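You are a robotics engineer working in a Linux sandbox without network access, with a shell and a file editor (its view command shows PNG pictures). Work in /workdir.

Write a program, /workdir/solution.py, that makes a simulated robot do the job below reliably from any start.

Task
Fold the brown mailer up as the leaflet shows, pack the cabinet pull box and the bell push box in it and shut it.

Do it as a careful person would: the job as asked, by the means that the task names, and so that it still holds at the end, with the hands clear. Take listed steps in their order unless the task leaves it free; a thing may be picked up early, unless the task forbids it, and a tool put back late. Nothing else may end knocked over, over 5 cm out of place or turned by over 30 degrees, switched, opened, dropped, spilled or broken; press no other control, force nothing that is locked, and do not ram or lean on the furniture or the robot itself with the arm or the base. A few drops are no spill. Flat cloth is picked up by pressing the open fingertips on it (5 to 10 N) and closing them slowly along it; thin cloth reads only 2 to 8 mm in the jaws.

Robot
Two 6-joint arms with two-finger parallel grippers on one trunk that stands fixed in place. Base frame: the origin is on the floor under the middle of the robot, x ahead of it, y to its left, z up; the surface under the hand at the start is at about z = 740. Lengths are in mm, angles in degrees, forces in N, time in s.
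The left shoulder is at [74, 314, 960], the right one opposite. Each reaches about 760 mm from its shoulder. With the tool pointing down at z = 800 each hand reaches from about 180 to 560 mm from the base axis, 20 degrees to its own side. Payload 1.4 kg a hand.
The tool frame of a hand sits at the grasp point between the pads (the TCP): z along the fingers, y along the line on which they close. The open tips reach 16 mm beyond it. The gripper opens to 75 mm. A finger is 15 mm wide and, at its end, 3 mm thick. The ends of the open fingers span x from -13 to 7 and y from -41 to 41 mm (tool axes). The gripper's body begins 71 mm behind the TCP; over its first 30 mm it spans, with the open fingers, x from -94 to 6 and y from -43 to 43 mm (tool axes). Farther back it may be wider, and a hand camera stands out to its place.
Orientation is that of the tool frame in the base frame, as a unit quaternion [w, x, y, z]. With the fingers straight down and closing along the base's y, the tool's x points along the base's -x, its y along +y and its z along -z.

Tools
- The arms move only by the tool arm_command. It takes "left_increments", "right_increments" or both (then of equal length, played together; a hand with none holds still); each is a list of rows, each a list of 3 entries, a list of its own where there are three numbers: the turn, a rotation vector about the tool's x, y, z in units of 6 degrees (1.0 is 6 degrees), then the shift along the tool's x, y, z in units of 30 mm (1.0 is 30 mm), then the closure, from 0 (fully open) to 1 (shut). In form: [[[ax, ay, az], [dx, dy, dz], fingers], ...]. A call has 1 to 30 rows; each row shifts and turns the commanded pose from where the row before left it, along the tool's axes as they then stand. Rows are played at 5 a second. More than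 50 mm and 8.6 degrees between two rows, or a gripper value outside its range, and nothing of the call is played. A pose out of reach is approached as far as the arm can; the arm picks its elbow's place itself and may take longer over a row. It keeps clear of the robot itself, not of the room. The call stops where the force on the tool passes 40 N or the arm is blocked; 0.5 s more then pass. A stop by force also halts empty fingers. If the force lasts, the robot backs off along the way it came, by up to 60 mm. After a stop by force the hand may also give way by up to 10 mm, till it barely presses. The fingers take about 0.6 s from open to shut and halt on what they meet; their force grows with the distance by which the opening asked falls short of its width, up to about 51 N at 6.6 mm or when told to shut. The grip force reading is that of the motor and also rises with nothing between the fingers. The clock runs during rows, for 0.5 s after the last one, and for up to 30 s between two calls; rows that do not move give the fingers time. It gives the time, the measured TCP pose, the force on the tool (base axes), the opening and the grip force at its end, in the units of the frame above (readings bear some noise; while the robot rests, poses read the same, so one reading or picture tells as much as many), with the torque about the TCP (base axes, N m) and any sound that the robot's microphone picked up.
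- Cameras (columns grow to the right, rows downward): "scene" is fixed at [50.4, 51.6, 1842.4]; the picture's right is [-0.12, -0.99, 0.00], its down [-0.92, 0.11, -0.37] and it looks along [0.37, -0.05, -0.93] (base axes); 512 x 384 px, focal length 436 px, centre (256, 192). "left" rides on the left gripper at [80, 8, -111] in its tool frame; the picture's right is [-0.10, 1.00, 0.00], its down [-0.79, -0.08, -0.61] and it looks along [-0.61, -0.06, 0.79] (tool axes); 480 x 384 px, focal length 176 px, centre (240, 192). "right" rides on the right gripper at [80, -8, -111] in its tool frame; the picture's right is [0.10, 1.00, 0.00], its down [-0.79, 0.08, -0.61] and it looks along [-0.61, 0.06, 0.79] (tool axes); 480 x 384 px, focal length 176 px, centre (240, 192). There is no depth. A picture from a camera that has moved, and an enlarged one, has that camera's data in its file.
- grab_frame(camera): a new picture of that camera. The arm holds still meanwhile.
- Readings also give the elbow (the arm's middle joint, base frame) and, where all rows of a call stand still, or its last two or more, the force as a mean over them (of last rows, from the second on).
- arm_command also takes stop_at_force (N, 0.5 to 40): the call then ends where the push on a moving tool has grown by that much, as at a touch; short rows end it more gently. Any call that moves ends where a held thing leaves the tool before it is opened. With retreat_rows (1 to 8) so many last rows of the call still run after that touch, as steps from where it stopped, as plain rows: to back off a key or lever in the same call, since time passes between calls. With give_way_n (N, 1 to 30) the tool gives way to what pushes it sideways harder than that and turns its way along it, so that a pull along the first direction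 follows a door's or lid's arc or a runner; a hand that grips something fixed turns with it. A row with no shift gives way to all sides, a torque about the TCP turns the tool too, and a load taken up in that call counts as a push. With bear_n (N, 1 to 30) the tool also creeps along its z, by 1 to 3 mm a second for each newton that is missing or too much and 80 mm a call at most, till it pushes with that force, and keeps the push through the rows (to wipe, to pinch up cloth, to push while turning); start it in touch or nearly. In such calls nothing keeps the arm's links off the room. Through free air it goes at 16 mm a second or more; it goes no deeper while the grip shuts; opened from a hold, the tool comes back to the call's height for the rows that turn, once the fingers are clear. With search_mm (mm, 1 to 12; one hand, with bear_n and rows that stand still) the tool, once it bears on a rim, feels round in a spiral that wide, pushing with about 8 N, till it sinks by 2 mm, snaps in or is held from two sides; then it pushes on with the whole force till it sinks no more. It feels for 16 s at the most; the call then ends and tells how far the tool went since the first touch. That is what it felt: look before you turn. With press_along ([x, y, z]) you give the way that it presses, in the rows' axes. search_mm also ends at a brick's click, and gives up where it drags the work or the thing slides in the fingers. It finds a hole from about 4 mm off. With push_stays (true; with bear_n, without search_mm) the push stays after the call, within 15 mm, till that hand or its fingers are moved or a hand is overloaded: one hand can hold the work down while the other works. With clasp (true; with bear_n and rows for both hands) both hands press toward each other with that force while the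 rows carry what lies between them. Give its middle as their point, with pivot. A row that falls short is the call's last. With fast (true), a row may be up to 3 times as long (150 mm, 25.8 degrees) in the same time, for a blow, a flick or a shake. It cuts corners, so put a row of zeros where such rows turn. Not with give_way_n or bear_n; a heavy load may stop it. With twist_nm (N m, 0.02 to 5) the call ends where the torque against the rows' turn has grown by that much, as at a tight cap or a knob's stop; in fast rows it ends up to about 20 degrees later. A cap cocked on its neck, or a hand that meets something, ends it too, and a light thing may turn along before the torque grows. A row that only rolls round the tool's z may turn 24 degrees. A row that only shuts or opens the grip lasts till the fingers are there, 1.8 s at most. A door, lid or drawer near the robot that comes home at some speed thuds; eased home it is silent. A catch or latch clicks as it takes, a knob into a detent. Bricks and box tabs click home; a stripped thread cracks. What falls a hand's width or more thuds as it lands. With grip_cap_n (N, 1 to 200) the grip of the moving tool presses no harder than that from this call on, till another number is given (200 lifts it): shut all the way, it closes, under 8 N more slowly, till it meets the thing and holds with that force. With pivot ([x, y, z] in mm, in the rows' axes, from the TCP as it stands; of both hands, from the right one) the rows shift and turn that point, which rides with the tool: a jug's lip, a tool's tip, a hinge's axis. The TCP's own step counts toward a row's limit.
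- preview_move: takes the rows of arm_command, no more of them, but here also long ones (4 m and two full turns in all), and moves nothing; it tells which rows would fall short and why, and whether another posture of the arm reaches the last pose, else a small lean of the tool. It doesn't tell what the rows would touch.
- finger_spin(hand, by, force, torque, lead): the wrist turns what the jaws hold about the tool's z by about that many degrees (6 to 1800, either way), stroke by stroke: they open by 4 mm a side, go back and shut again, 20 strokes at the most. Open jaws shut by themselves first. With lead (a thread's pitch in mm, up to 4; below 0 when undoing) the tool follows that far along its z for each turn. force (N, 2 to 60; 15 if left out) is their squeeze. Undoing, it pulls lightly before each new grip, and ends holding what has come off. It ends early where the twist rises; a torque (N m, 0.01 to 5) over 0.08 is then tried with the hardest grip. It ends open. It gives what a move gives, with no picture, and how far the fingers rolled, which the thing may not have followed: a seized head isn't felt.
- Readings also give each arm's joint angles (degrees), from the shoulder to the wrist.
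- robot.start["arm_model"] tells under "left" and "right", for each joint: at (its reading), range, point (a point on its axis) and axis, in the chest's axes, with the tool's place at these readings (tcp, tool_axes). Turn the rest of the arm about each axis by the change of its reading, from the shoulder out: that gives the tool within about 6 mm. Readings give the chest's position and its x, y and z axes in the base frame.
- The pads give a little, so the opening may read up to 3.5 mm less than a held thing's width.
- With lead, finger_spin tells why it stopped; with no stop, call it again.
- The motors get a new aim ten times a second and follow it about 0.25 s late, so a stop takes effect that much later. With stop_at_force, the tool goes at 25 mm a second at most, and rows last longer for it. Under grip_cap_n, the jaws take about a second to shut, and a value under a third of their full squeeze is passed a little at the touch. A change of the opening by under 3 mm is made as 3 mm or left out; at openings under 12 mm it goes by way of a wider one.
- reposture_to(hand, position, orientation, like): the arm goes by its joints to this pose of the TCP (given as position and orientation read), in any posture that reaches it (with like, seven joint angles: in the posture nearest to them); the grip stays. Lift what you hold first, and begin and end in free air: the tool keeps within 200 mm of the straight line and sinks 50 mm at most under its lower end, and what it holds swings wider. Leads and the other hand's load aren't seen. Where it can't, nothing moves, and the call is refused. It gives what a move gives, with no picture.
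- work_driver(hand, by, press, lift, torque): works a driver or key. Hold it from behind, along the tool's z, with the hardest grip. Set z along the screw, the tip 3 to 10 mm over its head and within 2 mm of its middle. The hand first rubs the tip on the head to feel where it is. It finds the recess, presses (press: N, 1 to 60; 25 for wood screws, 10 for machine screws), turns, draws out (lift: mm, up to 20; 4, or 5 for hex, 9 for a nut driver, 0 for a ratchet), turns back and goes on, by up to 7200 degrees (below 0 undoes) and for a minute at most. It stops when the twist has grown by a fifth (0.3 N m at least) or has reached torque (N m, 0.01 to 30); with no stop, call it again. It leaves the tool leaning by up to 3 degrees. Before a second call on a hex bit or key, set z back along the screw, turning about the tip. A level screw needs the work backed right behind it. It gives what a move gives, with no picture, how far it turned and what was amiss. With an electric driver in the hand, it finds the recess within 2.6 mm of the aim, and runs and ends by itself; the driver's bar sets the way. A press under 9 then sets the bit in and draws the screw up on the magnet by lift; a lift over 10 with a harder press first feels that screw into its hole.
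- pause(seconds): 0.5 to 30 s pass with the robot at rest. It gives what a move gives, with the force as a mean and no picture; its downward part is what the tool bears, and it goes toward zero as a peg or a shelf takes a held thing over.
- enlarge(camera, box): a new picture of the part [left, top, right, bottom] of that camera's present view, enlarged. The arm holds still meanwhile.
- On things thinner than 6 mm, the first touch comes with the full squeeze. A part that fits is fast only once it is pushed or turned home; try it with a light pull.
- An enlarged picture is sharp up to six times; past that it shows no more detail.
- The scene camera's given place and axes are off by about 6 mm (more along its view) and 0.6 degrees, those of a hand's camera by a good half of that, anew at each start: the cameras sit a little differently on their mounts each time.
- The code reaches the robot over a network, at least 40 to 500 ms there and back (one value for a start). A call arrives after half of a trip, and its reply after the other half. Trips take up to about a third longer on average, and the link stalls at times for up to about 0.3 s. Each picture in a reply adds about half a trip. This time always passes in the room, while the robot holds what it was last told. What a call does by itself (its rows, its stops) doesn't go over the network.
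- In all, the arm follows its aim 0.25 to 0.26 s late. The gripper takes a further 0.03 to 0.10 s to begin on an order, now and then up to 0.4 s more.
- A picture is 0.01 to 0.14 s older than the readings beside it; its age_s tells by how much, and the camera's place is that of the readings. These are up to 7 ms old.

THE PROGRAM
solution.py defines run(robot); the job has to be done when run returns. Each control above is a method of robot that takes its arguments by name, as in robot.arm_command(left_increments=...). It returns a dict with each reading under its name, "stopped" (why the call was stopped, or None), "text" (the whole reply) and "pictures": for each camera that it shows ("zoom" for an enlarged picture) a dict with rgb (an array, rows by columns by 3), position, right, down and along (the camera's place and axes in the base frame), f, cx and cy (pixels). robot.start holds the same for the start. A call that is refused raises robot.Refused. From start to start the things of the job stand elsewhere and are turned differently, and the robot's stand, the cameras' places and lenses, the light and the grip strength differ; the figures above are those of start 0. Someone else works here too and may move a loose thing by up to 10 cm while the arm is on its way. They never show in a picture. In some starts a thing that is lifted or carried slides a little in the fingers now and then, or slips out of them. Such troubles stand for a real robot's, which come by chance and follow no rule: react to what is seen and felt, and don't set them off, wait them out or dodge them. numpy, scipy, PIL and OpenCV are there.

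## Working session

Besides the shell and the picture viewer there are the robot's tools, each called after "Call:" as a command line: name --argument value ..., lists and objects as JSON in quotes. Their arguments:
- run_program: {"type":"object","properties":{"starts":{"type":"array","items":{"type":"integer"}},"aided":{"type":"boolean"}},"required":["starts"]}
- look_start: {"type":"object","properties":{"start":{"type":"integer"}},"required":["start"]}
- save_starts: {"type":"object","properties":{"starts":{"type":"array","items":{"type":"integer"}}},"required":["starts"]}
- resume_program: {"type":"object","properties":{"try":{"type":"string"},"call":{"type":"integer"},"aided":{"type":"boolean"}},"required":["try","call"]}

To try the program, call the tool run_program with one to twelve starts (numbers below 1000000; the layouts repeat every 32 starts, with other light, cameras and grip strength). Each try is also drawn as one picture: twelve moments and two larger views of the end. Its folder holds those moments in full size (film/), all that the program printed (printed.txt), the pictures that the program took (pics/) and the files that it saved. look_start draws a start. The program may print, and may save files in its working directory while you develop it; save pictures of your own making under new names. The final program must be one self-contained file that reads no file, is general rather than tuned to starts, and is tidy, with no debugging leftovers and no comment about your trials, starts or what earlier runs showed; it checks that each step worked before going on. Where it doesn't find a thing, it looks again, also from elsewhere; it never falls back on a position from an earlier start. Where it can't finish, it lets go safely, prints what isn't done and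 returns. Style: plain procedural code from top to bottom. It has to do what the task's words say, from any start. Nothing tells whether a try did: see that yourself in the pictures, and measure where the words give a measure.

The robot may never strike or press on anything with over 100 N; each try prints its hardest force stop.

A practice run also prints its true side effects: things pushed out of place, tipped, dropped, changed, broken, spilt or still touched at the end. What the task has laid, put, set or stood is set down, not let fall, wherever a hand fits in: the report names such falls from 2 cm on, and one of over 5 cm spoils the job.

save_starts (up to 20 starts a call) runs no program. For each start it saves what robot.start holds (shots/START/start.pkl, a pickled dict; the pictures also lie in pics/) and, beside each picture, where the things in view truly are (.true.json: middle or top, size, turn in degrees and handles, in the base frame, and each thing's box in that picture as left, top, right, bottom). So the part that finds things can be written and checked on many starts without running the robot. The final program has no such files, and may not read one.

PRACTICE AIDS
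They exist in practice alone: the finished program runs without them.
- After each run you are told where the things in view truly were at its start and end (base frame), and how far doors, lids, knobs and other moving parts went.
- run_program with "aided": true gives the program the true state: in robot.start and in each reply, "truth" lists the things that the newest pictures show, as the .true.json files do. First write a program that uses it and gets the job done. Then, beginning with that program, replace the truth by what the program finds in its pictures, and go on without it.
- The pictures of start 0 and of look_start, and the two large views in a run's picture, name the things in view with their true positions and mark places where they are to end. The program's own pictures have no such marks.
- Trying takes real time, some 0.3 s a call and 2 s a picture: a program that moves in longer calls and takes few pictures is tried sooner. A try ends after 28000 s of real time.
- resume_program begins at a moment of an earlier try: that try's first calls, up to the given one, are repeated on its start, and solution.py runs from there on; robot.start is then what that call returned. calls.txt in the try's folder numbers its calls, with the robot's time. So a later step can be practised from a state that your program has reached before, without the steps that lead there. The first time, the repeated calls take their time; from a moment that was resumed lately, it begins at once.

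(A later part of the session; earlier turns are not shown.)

```bash
cd /workdir; sed -n 1,520p dev/job.py
```

```text
# ---------------------------------------------------------------- small moves
def approach(hand, T, grip, check=True):
    """Goes to a pose near the mailer and makes sure that the mailer is still where it was."""
    reach_for(hand, T, grip, 2 * check)
    if check:
        glance(hand)


def pinch(hand, what, thinnest=0.8):
    move({hand: aim(hand)}, grip=1, rest=4, grip_cap_n=200)
    show(hand, 'pinch')
    if not thinnest < last[hand + '_finger_gap'] < 14:
        raise Hitch(f'{what} was missed')


def ease(hand):
    move({hand: aim(hand)}, push={hand: 0 * UP})


def check_way(hand, most):
    if np.linalg.norm(apply(aim(hand), TIP) - apply(tool_pose(hand), TIP)) > most:
        raise Hitch(f'the {hand} hand is held up')


def bear_down(hand, force):
    """Presses down with the force, or with a little less if the arm takes that for being blocked."""
    try:
        move({hand: aim(hand)}, push={hand: -force * UP}, rest=2)
    except Hitch:
        move({hand: aim(hand)}, push={hand: -0.75 * force * UP}, rest=2)


def hold(hand, R, x, y):
    """Presses the shut fingers on the mailer's floor."""
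    approach(hand, at(hand, R, [x, y, 90]), 1)
    move({hand: at(hand, R, [x, y, 8])}, step=15, rest=1)
    move({hand: at(hand, R, [x, y, 1])}, step=4)
    bear_down(hand, 20)


def let_go(hand, height=100):
    ease(hand)
    move({hand: shifted(aim(hand), height * UP)}, step=20)


def back_off():
    """Sets down what is carried, lets go and draws both hands back along their fingers; one that holds down is last."""
    order = sorted(HANDS, key=lambda hand: -arms[hand]['push'][2])
    for hand in order:
        relax(hand)
    for hand in order:
        for _ in range(3):
            try:
                ease(hand)
                if len(arms[hand]['load']) and last[hand + '_finger_gap'] > 12:
                    drop = apply(aim(hand), TIP)[2] - TABLE - 10
                    move({hand: shifted(aim(hand), -drop * UP)}, step=5, stop_at_force=8)
            except Hitch:
                pass
            try:
                arms[hand]['load'] = np.zeros((0, 4))
                move({hand: aim(hand)}, gap=min(75, last[hand + '_finger_gap'] + 18), rest=2)
                T = aim(hand)
                if T[2, 3] < TABLE + 200 and clearance(hand, [arms[hand]['q']])[0] < 40:
                    move({hand: shifted(T, -55 * T[:3, 2] + 10 * UP)}, step=12)
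                break
            except Hitch:
                pass


def see_to(what, done, step, tries=4):
    """Repeats a step, with a new look each time, till it is seen to be done."""
    for _ in range(tries):
        if done():
            return
        mark(what)
        try:
            step()
            look()
        except Hitch as why:
            print(f'{what}: {why}')
            dbg(True, 'HITCH', why)
            recover()
    if not done():
        raise Unfinished(what)


def recover():
    for _ in range(3):
        try:
            back_off()
            return look()
        except Hitch:
            pass
    raise Unfinished("the arms can't get clear")


# ---------------------------------------------------------------- making room
def room(M):
    """Least distance of the flat blank at M from the things on the table and from the robot."""
    rim = np.c_[apply(M, RIM_AT[::4]), np.zeros(len(RIM_AT[::4]))]
    return min(rim[:, 0].min() - 120, *(gap_to_block(rim, *block).min() for block in things.values()))


def first_clear(places, balls):
    """The first of some poses of the mailer that keeps the balls that go with it off the leaflet, else the clearest."""
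    spare = lambda M: min(gap_to_block(balls(M), *things[part]).min() for part in ('foot', 'face'))
    return max((table_pose(*place) for place in places), key=lambda M: min(spare(M), 14))


def choose_places():
    """Where the mailer is worked on at each stage, within the arms' reach and clear of the leaflet, and where the boxes wait."""
    def right_arm(*poses):
        return lambda M: np.vstack([arm_balls('right', joints_for('right', at('right', R, p, frame=M)), 0) for R, p in poses])
    world['flat'] = first_clear([(410 - k, 110 + 18 * k, -56 + 2 * k) for k in range(5)],
                                lambda M: np.c_[apply(M, RIM_AT), 0 * RIM_PANEL])
    world['left'] = table_pose(430, 10, -90)
    world['right'] = first_clear([(430, 10 + 15 * k, -90 - 5.5 * k) for k in range(4)], right_arm(
        (slant(180, 33), (256, -30, 1)), (slant(160, 45), (161, 106, 46)), (slant(160, 45), (129, 92, 21))))
    world['lid'] = first_clear([(442 - 9 * k, 10 - 4 * k, -92 - k) for k in range(3)], right_arm((slant(180, 20, 0), (170, 70, 135))))
    world['cabinet pull box'] = table_pose(380, world['flat'][1, 3] + 410, 0, TABLE + 10)
    world['bell push box'] = table_pose(340, -430, 0, TABLE + 10)
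    dbg(True, 'places', [(*world[k][:2, 3].round().tolist(), round(yaw_of(world[k]))) for k in ('flat', 'right', 'lid')])


def presser(hand, point):
    """Pose of shut fingers standing on a point, leaning back toward their shoulder the farther off it is."""
    away = point[:2] - [60, -300 * SIDE[hand]]
    dip = max(np.interp(np.linalg.norm(away), [330, 560, 680], [80, 55, 38]), np.interp(point[0], [300, 380], [78, 38]))
    R = slant(np.degrees(np.arctan2(away[1], away[0])), dip, -60 * SIDE[hand])
    return pose(R, point - R @ TIP)


def drag(tracks, force, check):
    """Presses a finger of each hand on the first point of its track and draws it along the track."""
    place = lambda k, up=0: {h: presser(h, track[k] + up * UP) for h, track in tracks.items()}
    for hand in tracks:
        arms[hand]['tip'] = TIP
    swing(place(0, 70), grip=1, rest=2)
    check()
    move(place(0, 6), step=15, rest=1)
    move(place(0), step=4, push={h: -force * UP for h in tracks}, rest=1)
    for k in range(1, 6):
        pull = {h: track[k] - track[k - 1] for h, track in tracks.items()}
        move(place(k), step=10, push={h: 0.55 * force * v / max(np.linalg.norm(v), 5) - force * UP for h, v in pull.items()})
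    move({h: aim(h) for h in tracks}, push={h: 0 * UP for h in tracks})
    move({h: shifted(aim(h), 70 * UP) for h in tracks}, step=15)


def drag_blank():
    """Slides and turns the flat blank one stroke toward its place, about its middle and clear of the other things."""
    middle = twist([0, 55, 0, 0, 0, 0])
    start, goal = world['M'] @ middle, world['flat'] @ middle
    turn = rotvec(goal[:3, :3] @ start[:3, :3].T)[2]
    way_to = lambda end: [between(start, end, s) @ inv(middle) for s in np.linspace(0, 1, 6)]

    def cost(end):
        tight = np.maximum(min(15, room(world['M']), room(world['flat'])) - np.array([room(M) for M in way_to(end)[1:]]), 0).sum()
        left, unturned = apart(end, goal)
        return 6 * tight + left * (0.3 if unturned > 1 else 1) + 3 * unturned + 3 * max(apart(start, end)[0] - 170, 0)
    ends = [pose(rot(UP, np.clip(turn, -most, most)) @ start[:3, :3], goal[:3, 3] + shift)
            for most in (50, 25, 0) for shift in grid((0, -40, 40), (0, 50, -50, -100, -160), [0])]
    way = way_to(min(ends, key=cost))
    spots = np.array([(x, y, 0.5) for x, y in [(0, 0), (0, 95), (0, 185), (0, -95), (60, 190), (-60, 190), (0, 275)]
                      + [(s * x, y) for s in (1, -1) for x, y in ((135, 0), (203, 0), (120, 92), (120, -92), (60, 95), (60, -95))]])
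    tracks = np.array([apply(M, spots) for M in way])
    reach = {h: np.linalg.norm(tracks[..., :2] - [60, -300 * SIDE[h]], axis=-1) for h in HANDS}
    strain = {h: np.maximum(np.abs(reach[h] - 400) - 70, 0).max(0) + 2 * np.maximum(310 - tracks[..., 0], 0).max(0) for h in HANDS}
    across = (tracks[:, :, None, 1] - tracks[:, None, :, 1]).min(0)
    total = strain['left'][:, None] + strain['right'] + 3 * np.maximum(190 - across, 0) - 0.1 * np.minimum(across, 320)
    picks = np.unravel_index(total.argmin(), total.shape)
    dbg(True, 'drag', way[-1][:2, 3].round(), round(yaw_of(way[-1])), spots[picks[0]][:2], spots[picks[1]][:2], round(total.min()))
    drag({h: tracks[:, k] for h, k in zip(HANDS, picks)}, 7, lambda: glance('right'))


def stands_at(place, slack=1.0):
    shift, turn = apart(world['M'], world[place])
    return shift < 16 * slack and turn < 4.5 * slack


# ---------------------------------------------------------------- handling the two boxes
def hand_for(name):
    return 'left' if ITEMS[name][0] == 'teal' else 'right'


def check_item(hand, name):
    """Looks at a box from the hand that is about to take it."""
    before = things[name][0]
    if not fit_item([take(hand)], name, before, 130):
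        raise Hitch(f'the {name} is not where it was')
    where()
    shift, turn = apart(before, things[name][0])
    return shift < 25 and min(turn, 180 - turn) < 15


def item_grip(P, way, lean, along=0):
    """Tool pose with the jaws across a box at P, its camera toward one end or the other (way) and leaning from there."""
    R = rot([0, 1, 0], lean) @ axes([0, 0, -1], x=[1, 0, 0])
    return pose(rot(UP, way) @ P[:3, :3], P[:3, 3]) @ pose(R, [along, 0, -1] - R @ TIP)


def best_grip(hand, name, put, leans):
    """The way and lean that suit both the box's place and the goal, and the degrees that they leave the joints."""
    def margin(way, lean):
        poses = item_grip(things[name][0], way, lean), put(lean)
        return min(posture(hand, shifted(T, up * UP))[1] for T in poses for up in (0, 70))
    way, lean = max([(way, lean) for way in (0, 180) for lean in leans], key=lambda o: min(20, margin(*o)) - abs(o[1]) / 10)
    return way, lean, margin(way, lean)


def pick(hand, name, way, lean):
    """Takes a box in a light grip; gives the tool's pose."""
    half = ITEMS[name][1]
    before = things[name][0]
    reach_for(hand, shifted(item_grip(before, way, lean), 70 * UP), 0)
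    if not check_item(hand, name):
        raise Hitch(f'the {name} has been moved')
    T = item_grip(things[name][0], way + 180 * (apart(before, things[name][0])[1] > 90), lean)
    move({hand: shifted(T, 25 * UP)}, step=20, rest=1)
    settle(hand)
    move({hand: T}, step=10, rest=1)
    move({hand: T}, grip=1, rest=6, grip_cap_n=15)
    check_load(hand, name)
    ends = apply(inv(T) @ things.pop(name)[0], grid(np.linspace(-1, 1, 6) * (half[0] - 10), [-12, 12], [0]))
    arms[hand]['load'] = np.c_[ends, np.full(len(ends), 12)]
    return T


def check_load(hand, name):
    show(hand, 'load')
    if not 15 < last[hand + '_finger_gap'] < 2 * ITEMS[name][1][1] + 6:
        raise Hitch(f'the {name} is not in the fingers')


def release(hand, gap):
    move({hand: aim(hand)}, gap=gap, rest=3)
    arms[hand]['load'] = np.zeros((0, 4))


def refind(name):
    """Looks for a box from above the place where it should be, then everywhere."""
    hand = hand_for(name)
    spot = things[name][0] if name in things else world[name]
    reach_for(hand, presser(hand, spot[:3, 3] + 190 * UP), 0)
    if not fit_item([take(hand)], name, spot, 130):
        find_item(name)
    where()


def park(name):
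    """Sets a box aside, out of the blank's way; one beyond reach is first drawn nearer."""
    hand = hand_for(name)
    refind(name)
    put = lambda lean: item_grip(world[name], 180, lean)
    way, lean, margin = best_grip(hand, name, put, (0, -12, 12, 24))
    dbg(True, 'park', name, way, lean, round(margin))
    if margin < 6:
        top = things[name][0][:3, 3] + 10 * UP
        pull = 130 * unit([*([200, -330 * SIDE[hand]] - top[:2]), 0])
        drag({hand: [top + s * pull for s in np.linspace(0, 1, 6)]}, 6, lambda: None)
        things[name] = (shifted(things[name][0], pull), things[name][1])
    else:
        T = pick(hand, name, way, lean)
        move({hand: [shifted(T, 16 * UP), shifted(put(lean), 16 * UP)]}, step=18)
        move({hand: put(lean)}, step=6, rest=1)
        release(hand, 75)
        move({hand: shifted(put(lean), 80 * UP)}, step=20)
    refind(name)


def parked(name):
    return name in things and np.linalg.norm((things[name][0] - world[name])[:2, 3]) < 45


def in_mailer(name):
    """Where a box lies in the mailer frame, if it lies in the mailer."""
    if name in things:
        spot = (inv(world['M']) @ things[name][0])[:3, 3]
        if (np.abs(spot[:2]) < [75, 50]).all():
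            return spot


def look_inside(*names):
    reach_for('right', at('right', slant(130, 70, -100), [7, -41, 114]), 0)
    views = [take('right')]
    for name in names:
        if not fit_item(views, name, shifted(world['M'], 12 * UP), 70):
            find_item(name)
    where()


def pack(name, spot, tilt):
    """Sets a box on the mailer's floor, the hand leaning away from the lid."""
    hand, half = hand_for(name), ITEMS[name][1]
    refind(name)
    height = 1.5 + half[1] * np.sin(np.radians(tilt)) + 9 * np.cos(np.radians(tilt))
    put = lambda lean: at(hand, leaning(tilt, lean), [*spot, height])
    way, lean, margin = best_grip(hand, name, put, (0, 10, 20, 30))
    if margin < 3:
        return park(name)
    T = pick(hand, name, way, lean)
    B, back = put(lean), own(hand, [0, -np.tan(np.radians(tilt)), 1])
    move({hand: shifted(T, 90 * UP)}, step=20)
    swing({hand: shifted(B, 60 * back + 30 * UP)})
    check_load(hand, name)
    move({hand: shifted(B, 30 * UP)}, step=15, rest=1)
    settle(hand)
    move({hand: B}, step=5, push={hand: -2 * UP}, rest=1)
    show(hand, 'down')
    release(hand, 2 * half[1] + 7)
    move({hand: shifted(B, 90 * back)}, step=12, push={hand: 0 * UP})
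    swing({hand: rest_pose(hand)}, grip=0)
    look_inside(name, *(other for other in ITEMS if in_mailer(other) is not None))


def leaning(tilt, lean):
    """Tool pointing down, tilted away from the lid and leaning to its own side."""
    return rot([1, 0, 0], tilt) @ rot([0, 1, 0], lean) @ axes([0, 0, -1], x=[1, 0, 0])


def push_bell_box(end):
    """Pushes the bell push box forward to Y = end with a finger behind it."""
    x, start, _ = in_mailer('bell push box')
    behind = min(start + 38, 48)
    place = lambda y, z: at('right', leaning(28, 15), [x, y, z])
    approach('right', place(behind - 25, 90), 1)
    move({'right': place(behind, 30)}, step=15, rest=1)
    settle('right')
    move({'right': [place(behind, 12), place(end + 30, 12)]}, step=4, rest=2)
    settle('right')
    show('right', 'slid')
    move({'right': [place(end + 35, 17), place(end + 2, 100)]}, step=15)
    look_inside('bell push box')


def draw_bell_box(end):
    """Draws the bell push box back to Y = end with a finger on its top, while the left hand holds the mailer."""
    x, start, _ = in_mailer('bell push box')
    place = lambda y, z: at('right', leaning(12, 30), [max(x, 10), y + 8, z])
    approach('left', astride_side('left', 110), 0.6)
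    move({'left': astride_side('left', 52)}, step=15, rest=1)
    settle('left')
    pinch('left', 'the side wall', 5)
    bear_down('left', 10)
    approach('right', place(start - 10, 100), 1, check=False)
    move({'right': place(start, 30)}, step=15, rest=1)
    settle('right')
    move({'right': place(start, 21)}, step=4, push={'right': -5 * UP}, rest=1)
    move({'right': place(end, 21)}, step=4, push={'right': own('right', [0, 3.5, -5])}, rest=2)
    show('right', 'slid')
    ease('right')
    move({'right': shifted(aim('right'), own('right', [50, -18, 100]))}, step=15)
    ease('left')
    move({'left': aim('left')}, grip=0.6, rest=2)
    let_go('left', 70)
    swing({'left': rest_pose('left')}, grip=0)
    look_inside(*ITEMS)


# ---------------------------------------------------------------- front and back wall
def crease_torque(angle, length=190):
    """N mm that a crease takes while it is being bent to that angle."""
    return (13 * min(1, angle / 15) + 0.36 * angle) * 4.0 * length / 190


def prise(hand, panel, hinge, out, length, camera, lean, top=45):
    """Bends a flat panel up a little: one finger bears behind its crease, the other lifts its edge."""
    out, hinge = np.array([*out, 0.0]), np.array([*hinge, 1.5])
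    gap = min(75, length + 11)
    camera = np.array([*camera, 0.0])
    flat = rot(np.cross(UP, camera), lean) @ axes([0, 0, -1], x=camera)
    heel = np.array([7, -np.sign(flat[:, 1] @ out) * gap / 2, 15])
    place = lambda a, up=0: at(hand, rot(np.cross(out, UP), a) @ flat, hinge + (length + 5 - gap) * out + up * UP, heel)
    bear = lambda share: heel * [1, share * SIDE[hand], 1]
    approach(hand, place(-4, 60), 1 - gap / 75)
    move({hand: place(-4, 5)}, step=15, rest=2)
    settle(hand)
    arms[hand]['tip'] = bear(0)
    move({hand: place(-4, -1)}, step=3)
    move({hand: place(-4, -2)}, push={hand: -8 * UP}, rest=1)
    show(hand, 'touch')
    arms[hand]['tip'] = bear(0.4)
    move({hand: place(-4, -3)}, push={hand: -18 * UP}, rest=1)
    move({hand: aim(hand)}, grip=1, rest=6, grip_cap_n=12)
    show(hand, 'edge')
    arms[hand]['tip'] = bear(1)
    if last[hand + '_finger_gap'] < length - 14:
        raise Hitch(f'the edge of the {panel} was missed')
    move({hand: place(top, -2)}, turn=3, rest=1)
    folds[panel] = 18
    show(hand, 'prised')
    move({hand: aim(hand)}, grip=0, rest=2)
    ease(hand)
    move({hand: place(top / 2, 60)}, step=15)


def slide_under(hand, R, start, end, height):
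    """Sets the shut fingers down beside a bent panel and slides them under its edge."""
    approach(hand, at(hand, R, [*start, 32]), 1, check=False)
    move({hand: at(hand, R, [*start, 8])}, step=15, rest=1)
    settle(hand)
    move({hand: [at(hand, R, [*start, height]), at(hand, R, [*end, height])]}, step=6, rest=1)
    show(hand, 'under')
    check_way(hand, 13)


def raise_front():
    """Pushes the front wall over till it nearly lies on the floor, so that it springs back upright."""
    if folds['front'] < 15 and not stands_at('flat', 3):
        return drag_blank()
    if folds['front'] < 15:
        return prise('left', 'front', (30, -HALF_Y), (0, -1), 66.2, (1, 0), 20, 52 - folds['front'] / 2)

    def spot(a, off=5):
        r, x, heading, dip = (np.interp(a, [25, 45, 65, 90, 115, 140], v) for v in (
            [55, 53, 47, 41, 42, 46], [62, 58, 54, 50, 50, 50], [113, 113, 124, 138, 138, 138], [33, 33, 40, 52, 55, 57]))
        c, s = np.cos(np.radians(a)), np.sin(np.radians(a))
        T = at('right', slant(heading, dip), [x, -(HALF_Y + r * c + off * s), max(1.5, r * s - off * c)])
        return T, own('right', [0, s, c]) * crease_torque(a) / r
    hold('left', slant(180, 58), 10, 25)
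    if folds['front'] < 35:
        slide_under('right', slant(113, 33), (65, -146), (65, np.interp(folds['front'], [15, 22], [-122, -116])), 2.5)
    else:
        approach('right', spot(folds['front'] - 10, 45)[0], 1, check=False)
    for a in (25, 45, 65, 90, 115, 140):
        if a > folds['front']:
            move({'right': spot(a)[0]}, step=8, turn=4, push={'right': spot(a)[1]})
            show('right', a)
            if a < 50:
                check_way('right', 26)
    move({'right': at('right', slant(138, 59), [50, -14, 17])}, step=6, push={'right': -15 * UP}, rest=40)
    show('right', 'pressed')
    move({'right': at('right', slant(138, 56), [50, -45, 46])}, step=10, push={'right': 0 * UP})
    move({'right': [at('right', slant(138, 55), p) for p in ([50, -85, 46], [60, -110, 90])]}, step=15)
    let_go('left')
    folds.update({'front': 88, 'left front ear': -25, 'right front ear': -25})


def wing_grip(a, bend=None, depth=114):
    """The left hand's hold on the lid's wing while the back wall stands at angle a."""
    if bend is None:
        bend = np.interp(a, [0, 30, 60, 90, 115, 145], [30, 25, 15, -5, -22, -36])
    F = panel_frames({'back': a, 'right wing': bend})['right wing']
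    heading = np.interp(world['flat'][1, 3], [110, 182], [191, 195])
    return at('left', F[:3, :3] @ slant(heading, 0), apply(F, [depth, 192, 0]))


def raise_back():
    """Takes the lid by its wing and swings it with the back wall far over the floor, so that they stay up."""
    start = folds['back'] * (folds['back'] > 12)
    if not stands_at('flat', 3):
        return bring_to('flat') if folds['front'] > 60 else drag_blank()
    if not start and folds['left wing'] < 6:
        return prise('left', 'left wing', (87.1, 190), (1, 0), 57.1, (0, -1), 34)
    hold('right', slant(146, 50, 60), 52, -8)
    grip = wing_grip(start, folds['left wing'] if start else None)
    before = shifted(grip, own('left', [42, 0, 0]))
    approach('left', shifted(before, 60 * UP), 0.62, check=False)
    move({'left': shifted(before, 6 * UP)}, step=15, rest=1)
    settle('left')
    move({'left': [before, grip]}, step=6, rest=1)
    pinch('left', "the lid's wing")
    for a in range(17, 90, 14):
        if a - 7 > start:
            normal = own('left', [0, -np.sin(np.radians(a)), np.cos(np.radians(a))])
            move({'left': [wing_grip(a - 7), wing_grip(a)]}, step=14, turn=4, push={'left': normal * crease_torque(a) / 80})
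    show('left', 'upright')
    move({'left': aim('left')}, push={'left': -6 * UP})
    folds['back'] = 90
    let_go('right', 30)
    move({'right': at('right', slant(146, 50, 60), [135, -35, 90])}, step=20)
    swing({'right': rest_pose('right')})
    move({'left': [wing_grip(a) for a in np.arange(95.5, 149, 6.5)]}, step=10, turn=4, rest=10)
    show('left', 'over')
    move({'left': [wing_grip(a) for a in (135, 120, 105, 90, 78)]}, step=14, turn=4, push={'left': -2 * UP})
    ease('left')
    move({'left': aim('left')}, grip=0.3, rest=2)
    move({'left': wing_grip(78, None, 175)}, step=15)
    folds.update({'back': 70, 'left wing': 0})


def front_grip(hand, lift=0, frame=None):
    F = panel_frames({'front': folds['front']})['front']
    return at(hand, F[:3, :3] @ axes([-0.4, 1, 0], x=[1, 0, 0]), apply(F, [55, -HALF_Y - 42 - lift, 0]), frame=frame)


def front_margin(hand, goal):
    """Degrees that the joints have to spare when the hand brings the mailer to the goal."""
    return min(posture(hand, front_grip(hand, lift, M))[1] for M in (world['M'], goal) for lift in (0, 70))


def take_front(hand, goal):
    """Pinches the front wall and slides the mailer by it to the goal."""
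    if front_margin(hand, goal) < min(6, front_margin(OTHER[hand], goal) - 3):
        take_front(OTHER[hand], goal)
        leave_front(OTHER[hand])
        look()
    approach(hand, front_grip(hand, 70), 0.45)
    move({hand: front_grip(hand)}, step=15, rest=1)
    settle(hand)
    pinch(hand, 'the front wall')
    start, way = world['M'], []
    if max(apart(start, goal) / np.array([8, 3])) > 1:
        for s in np.linspace(0, 1, 7)[1:]:
            world['M'] = pose(between(start, goal, s)[:3, :3], between(start, goal, s * s)[:3, 3])
            way.append(front_grip(hand))
        move({hand: way}, step=15, turn=4, rest=1)


def lean_front(hand, angle, force=12):
    """Holds the mailer down by its front wall, which stands at the given angle."""
    folds['front'] = angle
    along = own(hand, [0, np.cos(np.radians(angle)), -np.sin(np.radians(angle))])
    move({hand: aim(hand)}, push={hand: -force / 2 * UP})
    move({hand: front_grip(hand)}, step=6, turn=4, push={hand: force * along}, rest=1)
    show(hand, 'lean')
    follow(hand, front_grip(hand))
    move({hand: front_grip(hand)})
```

```bash
cd /workdir; sed -n 520,980p dev/job.py
```

```text
    move({hand: front_grip(hand)})


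def follow(hand, grip):
    """Moves the believed place of the mailer by as much as the hand that grips it is off its grip."""
    world['M'] = shifted(world['M'], (apply(tool_pose(hand), TIP) - apply(grip, TIP)) * [1, 1, 0])


def leave_front(hand):
    ease(hand)
    move({hand: aim(hand)}, grip=0.5, rest=2)
    move({hand: front_grip(hand, 80)}, step=20)


def bring_to(place):
    hand = 'right' if yaw_of(world['M']) > -95 else 'left'
    take_front(hand, world[place])
    lean_front(hand, 87)
    leave_front(hand)


# ---------------------------------------------------------------- ears and sides
def fold_ear(hand, wall):
    """Sweeps an ear round till it lies against its wall, so that it springs back square."""
    back, turned = wall == 'back', 0.7 * (-90 - yaw_of(world[hand]))

    def spot(e, out=0, up=0):
        if back:
            stands = np.interp(e, [-20, 25, 90, 135, 175], [folds[wall], *[min(folds[wall] + 10, 80)] * 2, 65, 54])
            reach, height = np.interp(e, [20, 66, 130], [49, 42, 40]), np.interp(e, [0, 66, 130], [15, 17, 25])
            R = slant(*(np.interp(e, [40, 130], v) for v in ([160, 120 + turned], [45, 50], [90, 107])))
        else:
            stands, reach, height = folds[wall], 40, -30
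            R = slant(np.interp(e, [-20, 40], [170, 150]) + turned, 60, np.interp(e, [-20, 60], [20, 90]))
        F = panel_frames({wall: stands, f'right {wall} ear': e})[f'right {wall} ear']
        return at(hand, R, apply(F, [94.9 + reach + out, np.sign(height) * HALF_Y + height, -5]) + up * UP), own(hand, F[:3, 2])
    rests = folds[f'{hand} {wall} ear']
    first = min(30, rests) - 22
    approach(hand, spot(first, 28, 35)[0] if back else spot(first, 5, 80)[0], 1, check=False)
    move({hand: spot(first)[0]}, step=15)
    show(hand, 'behind')
    for e in range(33 * int(first > -15), 166, 33):
        force = (2.6 if back else 1.6) * (e > rests + 20)
        move({hand: [spot(e - 16)[0], spot(e)[0]]}, step=10, turn=5, push={hand: spot(e)[1] * force})
        settle(hand, within=7, tries=2, most=4)
        show(hand, f'ear {e}')
    move({hand: spot(175)[0]}, step=5, rest=10)
    show(hand, wall + ' ear')
    arms[hand]['trim'] = np.zeros(6)
    move({hand: [spot(130)[0], spot(100)[0], spot(70)[0]]}, step=12, push={hand: 0 * UP})
    move({hand: spot(70, 0, 70)[0]}, step=20)
    folds[f'{hand} {wall} ear'] = 92


def open_ears(hand):
    return [wall for wall in ('back', 'front') if folds[f'{hand} {wall} ear'] < 80]


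def fold_ears(hand):
    holder, walls = OTHER[hand], open_ears(hand)
    take_front(holder, world[hand])
    lean_front(holder, 74)
    for wall in walls:
        follow(holder, front_grip(holder))
        fold_ear(hand, wall)
    swing({hand: rest_pose(hand)})
    lean_front(holder, 87)
    leave_front(holder)


def side_home(hand):
    return folds[hand + ' outer'] > 80


def hold_back_ear(hand):
    """Takes a back ear between the fingers and presses it down, which stands the back wall upright."""
    def grip(wall, ear, up=0):
        F = panel_frames({'back': wall, 'right back ear': ear})['right back ear']
        R = F[:3, :3] @ panel_frames({'back': 90, 'right back ear': 90})['right back ear'][:3, :3].T
        return at(hand, R @ slant(90, 42, 0), apply(F, [94.9 + 38, HALF_Y + 30, 0]) + up * UP)
    wall, ear = folds['back'], folds[hand + ' back ear']
    approach(hand, grip(wall, ear, 70), 0.5)
    move({hand: grip(wall, ear)}, step=15, rest=1)
    settle(hand)
    pinch(hand, 'the ear')
    move({hand: aim(hand)}, push={hand: -5 * UP})
    move({hand: grip(89, 90)}, step=4, turn=3, push={hand: -10 * UP})
    bear_down(hand, 15)
    show(hand, 'upright')
    folds.update({'back': 90, hand + ' back ear': 90})


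def side_frame(outer, top=0, inner=0):
    return panel_frames({'right outer': outer, 'right top': top, 'right inner': inner})['right inner']


def over_side(dip, tilt=22):
    """Tool pointing inward and down at a side, leaning away from the lid."""
    return slant(180, dip) @ rot([0, 1, 0], -tilt)


def lift_side(hand):
    """Tips the mailer up by its front wall, slides a finger under a side and lifts that, so that it stays half way up."""
    def under(outer, reach, off):
        F = side_frame(outer, 3, 2)
        return at(hand, over_side(33, 0), apply(F, [172 + reach, -30, -off])), own(hand, F[:3, 2])
    holder = OTHER[hand]
    take_front(holder, world[hand])
    move({holder: front_grip(holder, 32)}, step=8, rest=1)
    show(holder, 'tipped')
    slide_under(hand, over_side(33, 0), (256, -30), (218, -30), 4)
    move({hand: under(10, 46, 14)[0], holder: front_grip(holder)}, step=6, rest=1)
    lean_front(holder, 87)
    for *way, force in ((25, 46, 9, 1.5), (50, 44, 4, 1.5), (74, 42, 3, 1.5), (40, 46, 6, 0), (32, 86, 16, 0)):
        T, normal = under(*way)
        move({hand: T}, step=10, push={hand: normal * force}, rest=1)
        show(hand, f'lift {way}')
    folds[hand + ' outer'] = 34
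    swing({hand: rest_pose(hand)})
    leave_front(holder)


def stand_side(hand, y, tilt):
    """Stands a curled side upright by its outer wall, with one finger behind that and the other over the curl."""
    rests = folds[hand + ' outer']
    for k, outer in enumerate((rests - 14, rests, (rests + 90) / 2, 89)):
        R = over_side(max(25, outer - 45), np.interp(outer, [30, 80], [20, tilt]))
        F = panel_frames({'right outer': outer})['right outer']
        lower = np.array([1.5, -np.sign(R[2, 1] - R[0, 1]) * 75 / 2, 15])
        T = at(hand, R, apply(F, [HALF_X + np.interp(outer, [50, 90], [46, 38]), y, -3]), lower)
        if k == 0:
            approach(hand, shifted(T, -45 * T[:3, 2]), 0, check=False)
            arms[hand]['tip'] = lower * [1, SIDE[hand], 1]
        move({hand: T}, step=8, turn=3, push={hand: own(hand, F[:3, 2]) * 0.7 * k}, rest=1)
        show(hand, f'stand {outer:.0f}', arms[hand]['tip'])


def roll_side(hand, y, tilt):
    """Rolls a side over the ears between the open fingers, at Y = y, and squeezes it together."""
    def place(outer, top, inner, reach, dip, clear):
        tip = apply(side_frame(outer, top, inner), [172 + reach, y, -3])
        R = over_side(dip, np.interp(outer, [30, 80], [20, tilt]))
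        inside = apply(inv(side_frame(outer)), tip)[2]
        gap = min(75, (inside + clear) / np.cos(np.radians(outer - dip)))
        upper = np.array([1.5, np.sign(R[2, 1] - R[0, 1]) * gap / 2, 15])
        return at(hand, R, tip, upper), gap, upper * [1, SIDE[hand], 1]
    rests = [folds[f'{hand} {part}'] for part in ('outer', 'top', 'inner')]
    ways = [(89, 97, 14, 40, 58, 4, 4), (88, 98, 38, 44, 72, 4, 3), (87, 97, 56, 46, 82, 3, 2), (87, 95, 68, 44, 90, 3, 0)]
    if rests[1] + rests[2] > 40:
        stand_side(hand, y, tilt)
        ways = [(90, 78, 10, 42, 48, 1, 2.5)] + [(*way[:5], 1, way[6]) for way in ways]
    else:
        T, gap, _ = place(rests[0] - 12, *rests[1:], 46, 33, 28)
        approach(hand, T, 1 - gap / 75, check=False)
        ways = [(rests[0] + 6, 2, 2, 46, 33, 30, 1.5), (62, 4, 3, 44, 33, 40, 1.5), (80, 5, 4, 40, 33, 40, 2),
                (90, 14, 9, 38, 33, 26, 4.5), (90, 42, 8, 38, 34, 10, 4), (90, 72, 8, 38, 40, 5, 3.5)] + ways
        ways = [(*np.maximum(way[:3], rests), *way[3:]) for way in ways]
    for *way, force in ways:
        T, gap, arms[hand]['tip'] = place(*way)
        move({hand: T}, step=8, turn=3, gap=gap, push={hand: own(hand, side_frame(*way[:3])[:3, 2]) * force}, rest=1)
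        show(hand, f'roll {np.round(way[:3])}', arms[hand]['tip'])
        check_way(hand, 28)
    arms[hand]['tip'], deep = TIP, astride_side(hand, 13, y, tilt)
    move({hand: aim(hand)}, gap=32, rest=1)
    move({hand: shifted(deep, own(hand, [-6, 0, 0]))}, step=5, rest=1)
    move({hand: deep}, step=1.5, gap=12, rest=1)
    move({hand: deep}, grip=1, rest=6, grip_cap_n=200)
    show(hand, 'squeeze')
    if not 6 < last[hand + '_finger_gap'] < 12:
        raise Hitch(f"the {hand} side won't close")
    follow(hand, deep)
    folds.update({f'{hand} {part}': 90 for part in ('outer', 'top', 'inner', 'front ear', 'back ear')}, front=90, back=90)


def astride_side(hand, z, y=-18, tilt=22):
    return at(hand, over_side(90, tilt), [95, y, z])


def seat_side(hand):
    """Squeezes a rolled side, draws its inner wall down till its tabs click and presses on its top."""
    world[hand + ' pressed'] = world.get(hand + ' pressed', 0) + 1
    move({hand: aim(hand)}, gap=26, rest=2)
    move({hand: astride_side(hand, 24)}, step=10, rest=1)
    move({hand: aim(hand)}, grip=1, rest=5, grip_cap_n=200)
    move({hand: aim(hand)}, grip=1, rest=3, grip_cap_n=10)
    for force in (6, 11, 15, 19):
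        if not clicked():
            move({hand: astride_side(hand, 20)}, push={hand: -force * UP}, rest=2)
            show(hand, f'draw {force}')
    ease(hand)
    move({hand: aim(hand)}, gap=28, rest=2)
    move({hand: astride_side(hand, 80, y=-8)}, step=12)
    move({hand: aim(hand)}, gap=4, rest=3)
    settle(hand)
    for force in (6, 15):
        move({hand: astride_side(hand, 71, y=-8)}, step=3, push={hand: -force * UP}, rest=2)
    show(hand, 'seat')
    let_go(hand, 50)


def clicked():
    return sum(sound.count('click') for sound in sounds) >= 2


def close_side(hand):
    """Rolls a side in and seats it while the other hand holds the mailer down."""
    holder = OTHER[hand]
    by_front = side_home(holder)
    if by_front:
        take_front(holder, world[hand])
        lean_front(holder, 88, 15)
    else:
        if not (stands_at(hand) and 85 < folds['front'] < 90.7):
            bring_to(hand)
            look()
        hold_back_ear(holder)
    sounds.clear()
    roll_side(hand, *((-20, 22) if by_front else (8, 35)))
    seat_side(hand)
    swing({hand: rest_pose(hand)})
    if by_front:
        leave_front(holder)
    else:
        ease(holder)
        move({holder: aim(holder)}, grip=0.5, rest=2)
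        let_go(holder)


def fold_side(hand):
    """Does what a side needs next; one that stands rolled in without having clicked is pressed down again."""
    if side_home(hand):
        approach(hand, astride_side(hand, 110), 0.6)
        move({hand: astride_side(hand, 75)}, step=15, rest=1)
        settle(hand)
        seat_side(hand)
    elif open_ears(hand):
        fold_ears(hand)
    elif folds[hand + ' outer'] < 20:
        lift_side(hand)
    else:
        world[hand + ' pressed'] = 0
        close_side(hand)


def side_seated(hand):
    return side_home(hand) and (clicked() or world.get(hand + ' pressed', 0) >= 3)


# ---------------------------------------------------------------- the lid
def lid_frame(lid, flap=None):
    return panel_frames({'back': 90, 'lid': lid, 'flap': flap or 0})['lid' if flap is None else 'flap']


def straddle(hand, x, front, behind, lid=None):
    """Fingers from the side astride the lid, their tips x from its middle and so far before and behind it."""
    F = lid_frame(folds['lid'] if lid is None else lid)
    R = F[:3, :3] @ rot(UP, 20) @ axes([-1, 0, 0], x=[0, -1, 0])
    return at(hand, R, apply(F, [x, 196, (front + behind) / 2]))


def follow_wing(hand, path):
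    for angle, reach, force in path:
        c, s = np.cos(np.radians(angle)), np.sin(np.radians(angle))
        front, behind = reach * s - 3 * c - 2.5 * (angle < 80), np.interp(angle, [85, 110], [-9, -2.5])
        push = own(hand, lid_frame(folds['lid'])[:3, :3] @ [-s, 0, max(c, 0)]) * force
        move({hand: straddle(hand, 87.1 + reach * c + 3 * s, front, behind)}, step=8, gap=front - behind, push={hand: push}, rest=1)


def fold_wing(hand, check, gap):
    """Folds a wing over between the opening fingers and squeezes it toward the lid till they are gap apart."""
    path = [step for step in ((15, 44, 2), (40, 42, 3), (65, 40, 3), (90, 40, 3), (115, 38, 3), (138, 36, 2))
            if step[0] > folds[hand + ' wing'] - 10]
    behind = min(-14, folds[hand + ' wing'] - 10)
    front = behind if path[0][0] < 50 else 34
    approach(hand, straddle(hand, 170, front, behind), 1 - (front - behind) / 75, check)
    move({hand: straddle(hand, 137 + (behind + 14) / 3, front, behind)}, step=15, rest=1)
    settle(hand)
    follow_wing(hand, path)
    move({hand: straddle(hand, 57, gap - 1.5, -1.5)}, step=3, gap=gap, push={hand: 0 * UP})
    folds[hand + ' wing'] = 175


def free_wing(hand):
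    follow_wing(hand, [(140, 36, 0), (115, 39, 0), (90, 41, 0)])
    move({hand: straddle(hand, 135, 40, -9)}, step=15)
    folds[hand + ' wing'] = 100


def flap_grip(flap, x=65):
    """The right hand's hold on the tuck flap from the side."""
    F = lid_frame(folds['lid'], flap)
    return at('right', F[:3, :3] @ rot(UP, 9) @ axes([-1, 0, 0], x=[0, -1, 0]), apply(F, [x, 268.6, 0]))


def fold_flap():
    """Pinches the tuck flap and turns it square; it springs half way back."""
    start = folds['flap']
    approach('right', flap_grip(start, 115), 0.55, check=False)
    for x in (92, 65):
        move({'right': flap_grip(start, x)}, step=10, rest=1)
        settle('right')
    pinch('right', 'the tuck flap')
    move({'right': [flap_grip(a) for a in np.linspace(start, 87, 9)[1:]]}, step=8, turn=4, rest=16)
    show('right', 'flap')
    move({'right': [flap_grip(a) for a in (75, 64, 52)]}, step=8, turn=4, rest=1)
    move({'right': aim('right')}, gap=30, rest=2)
    move({'right': flap_grip(52, 120)}, step=15)
    folds['flap'] = 48


def crease_lid():
    """Tips the clamped lid most of the way down and lets it come back, so that it rests leaning forward."""
    tipped = lambda angles: {'left': [straddle('left', 57, 4.5, -1.5, a) for a in angles]}
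    move(tipped(np.linspace(folds['lid'], 55, 8)[1:]), step=8, turn=3, push={'left': -6 * UP}, rest=8)
    show('left', 'tipped')
    move(tipped((45, 35, 26)), step=8, turn=3, push={'left': -3 * UP})
    ease('left')
    folds['lid'] = 26


def lid_ready():
    return min(folds['left wing'], folds['right wing']) > 90 and folds['flap'] > 36 and folds['lid'] > 17


def ready_lid():
    """With the left hand clamping its wing on the lid, folds the flap and the other wing, then creases the lid."""
    upright = folds['lid'] < 12 and folds['flap'] < 25
    if upright:
        take_front('right', world['lid'])
        lean_front('right', 90)
        look(['left'])
    fold_wing('left', not upright, 6)
    pinch('left', 'the wing', 3.5)
    move({'left': aim('left')}, push={'left': -10 * UP})
    if upright:
        leave_front('right')
    look(['right'])
    if folds['flap'] <= 36:
        fold_flap()
    if folds['right wing'] <= 90:
        fold_wing('right', False, 9.5 if folds['right wing'] < 70 else 6)
        move({'right': aim('right')}, rest=10)
        show('right', 'wing')
        free_wing('right')
    look(['right'])
    if folds['flap'] > 36 and folds['right wing'] > 90 and folds['lid'] <= 17:
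        swing({'right': rest_pose('right')})
        crease_lid()
    ease('left')
    free_wing('left')


def astride_lid(point, finger, gap, dip):
    """The right hand's pose with its lower (1) or upper (-1) fingertip at a point, pointing toward the lid's hinge."""
    return at('right', leaning(90 - dip, 28), point, [5, finger * gap / 2, 15])


def on_lid(lid, dip):
    return astride_lid(apply(lid_frame(lid), [8, 247.6 - 32, -2.5]), -1, 75, dip)


def press_lid(start, force):
    """Presses the lid home with one finger of the right hand."""
    arms['right'].update(tip=np.array([5, -75 / 2, 15]), trim=np.zeros(6))
    move({'right': on_lid(start, 68)}, step=3, gap=75, rest=2)
    move({'right': [on_lid((start + 90) / 2, 72), on_lid(90, 75)]}, step=5, push={'right': -4 * UP}, rest=2)
    move({'right': aim('right')}, push={'right': -force * UP}, rest=15)
    show('right', 'home')
    world['lid home'] = (tool_pose('right') - aim('right'))[2, 3] < -2.5
    ease('right')
    move({'right': shifted(aim('right'), own('right', [0, -20, 70]))}, step=8)
    folds.update(lid=91 if world['lid home'] else 84, flap=92)


def tuck_lid():
    """Lowers the lid with one finger on it and one guiding the flap in, while the left hand backs the mailer."""
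    lid, flap = folds['lid'], folds['flap']
    stop = lambda y, z: at('left', slant(180, 38, 0), [-3, y, z])
    nudge = lambda lid, flap: astride_lid(apply(lid_frame(lid, flap), [8, 247.6 + 32, -2.5]), 1, 37, 55)
    approach('right', shifted(nudge(lid, flap), 45 * UP), 1 - 37 / 75)
    arms['right']['tip'] = np.array([5, 37 / 2, 15])
    move({'right': shifted(nudge(lid, flap), 8 * UP)}, step=12, rest=1)
    settle('right')
    first = np.maximum((lid, flap), (47, 56))
    move({'right': [nudge(*w) for w in np.linspace((lid, flap), first, 4)]}, step=6, push={'right': -1 * UP}, rest=1)
    lid, flap = first
    folds.update(lid=lid, flap=flap)
    approach('left', stop(90, 100), 1, check=False)
    move({'left': stop(76, 52)}, step=12, rest=1)
    settle('left')
    move({'left': stop(68, 52)}, step=3, rest=1, push={'left': own('left', [0, -1, 0])})
    for goal, force, down in (((48, 72), 3, 0), ((50, 88), 5, 1), ((52, 103), 6, 2), ((55, 115), 7, 3), ((62, 115), 7, 3), ((69, 112), 6, 3)):
        way = np.linspace((lid, flap), np.maximum(goal, first), 3)[1:]
        lid, flap = way[-1]
        push = own('right', lid_frame(lid, flap)[:3, 2]) * force - down * UP
        move({'right': [nudge(*w) for w in way], 'left': [aim('left')] * 2}, step=5, rest=1,
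             push={'right': push, 'left': -0.8 * push * [1, 1, 0]})
        settle('right', within=3, tries=2, most=4)
        show('right', f'tuck {goal}')
    move({'right': nudge(72, 104), 'left': aim('left')}, step=3, push={'right': -3 * UP, 'left': 0 * UP}, rest=1)
    press_lid(74, 10)
    move({'left': [stop(80, 60), stop(85, 120)]}, step=15)


def shut_lid():
    """Does what the lid needs next."""
    if folds['lid'] > 72 and folds['flap'] > 80:
        approach('right', shifted(on_lid(folds['lid'], 68), 40 * UP), 0)
        press_lid(folds['lid'] - 3, 18)
    elif lid_ready():
        tuck_lid()
    else:
        ready_lid()


# ---------------------------------------------------------------- the job
def do_job():
    teal, red = ITEMS
    if 'flat' not in world:
        take_stock()
        choose_places()
    if 'calibrated' not in world:
        for name in ITEMS:
            see_to(f'set the {name} aside', lambda: parked(name), lambda: park(name), 5)
        see_to('move the blank within reach', lambda: stands_at('flat', 1.12), drag_blank, 14)
        see_to('calibrate the arms', lambda: world.get('calibrated'), lambda: world.update(calibrated=calibrate(7, 4)))
    if 'walls' not in world:
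        loose.update(['left wing', 'front', 'left front ear', 'right front ear'])
        if folds['front'] < 3:
            see_to('lift the wing', lambda: folds['left wing'] > 6, raise_back, 6)
        see_to('raise the front wall', lambda: folds['front'] > 80, raise_front, 8)
        loose.update(['back', 'lid', 'left back ear', 'right back ear'])
        see_to('raise the back wall', lambda: folds['back'] > 60, raise_back)
        world['walls'] = True
        see_to('square the mailer up', lambda: stands_at('right'), lambda: bring_to('right'))
    for hand in ('right', 'left'):
        see_to(f'fold the {hand} ears in', lambda: not open_ears(hand), lambda: fold_ears(hand))
    for hand in ('right', 'left'):
        if not world.get(hand + ' seated'):
            loose.add(hand + ' outer')
            see_to(f'lift the {hand} side', lambda: folds[hand + ' outer'] > 20, lambda: lift_side(hand))
    for hand in ('right', 'left'):
        if not world.get(hand + ' seated'):
            sounds.clear()
            loose.update([hand + ' top', hand + ' inner', hand + ' wing'])
            see_to(f'roll the {hand} side in', lambda: side_seated(hand), lambda: fold_side(hand), 7)
            world[hand + ' seated'] = True
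            hold_fast(f'{hand} {part}' for part in ('outer', 'top', 'inner', 'front ear', 'back ear'))
    hold_fast(['front', 'back'])
    see_to(f'pack the {red}', lambda: in_mailer(red) is not None, lambda: pack(red, (10, 0), 10), 6)
    if in_mailer(teal) is None:
        see_to('make room beside it', lambda: in_mailer(red)[1] < -17, lambda: push_bell_box(-24))
    see_to(f'pack the {teal}', lambda: in_mailer(teal) is not None, lambda: pack(teal, (-2.5, 32), 24), 6)
    see_to('make room for the flap', lambda: in_mailer(red)[1] > -23, lambda: draw_bell_box(-13))
    loose.add('flap')
    see_to('shut the lid', lambda: world.get('lid home') and folds['lid'] > 86, shut_lid, 8)
```

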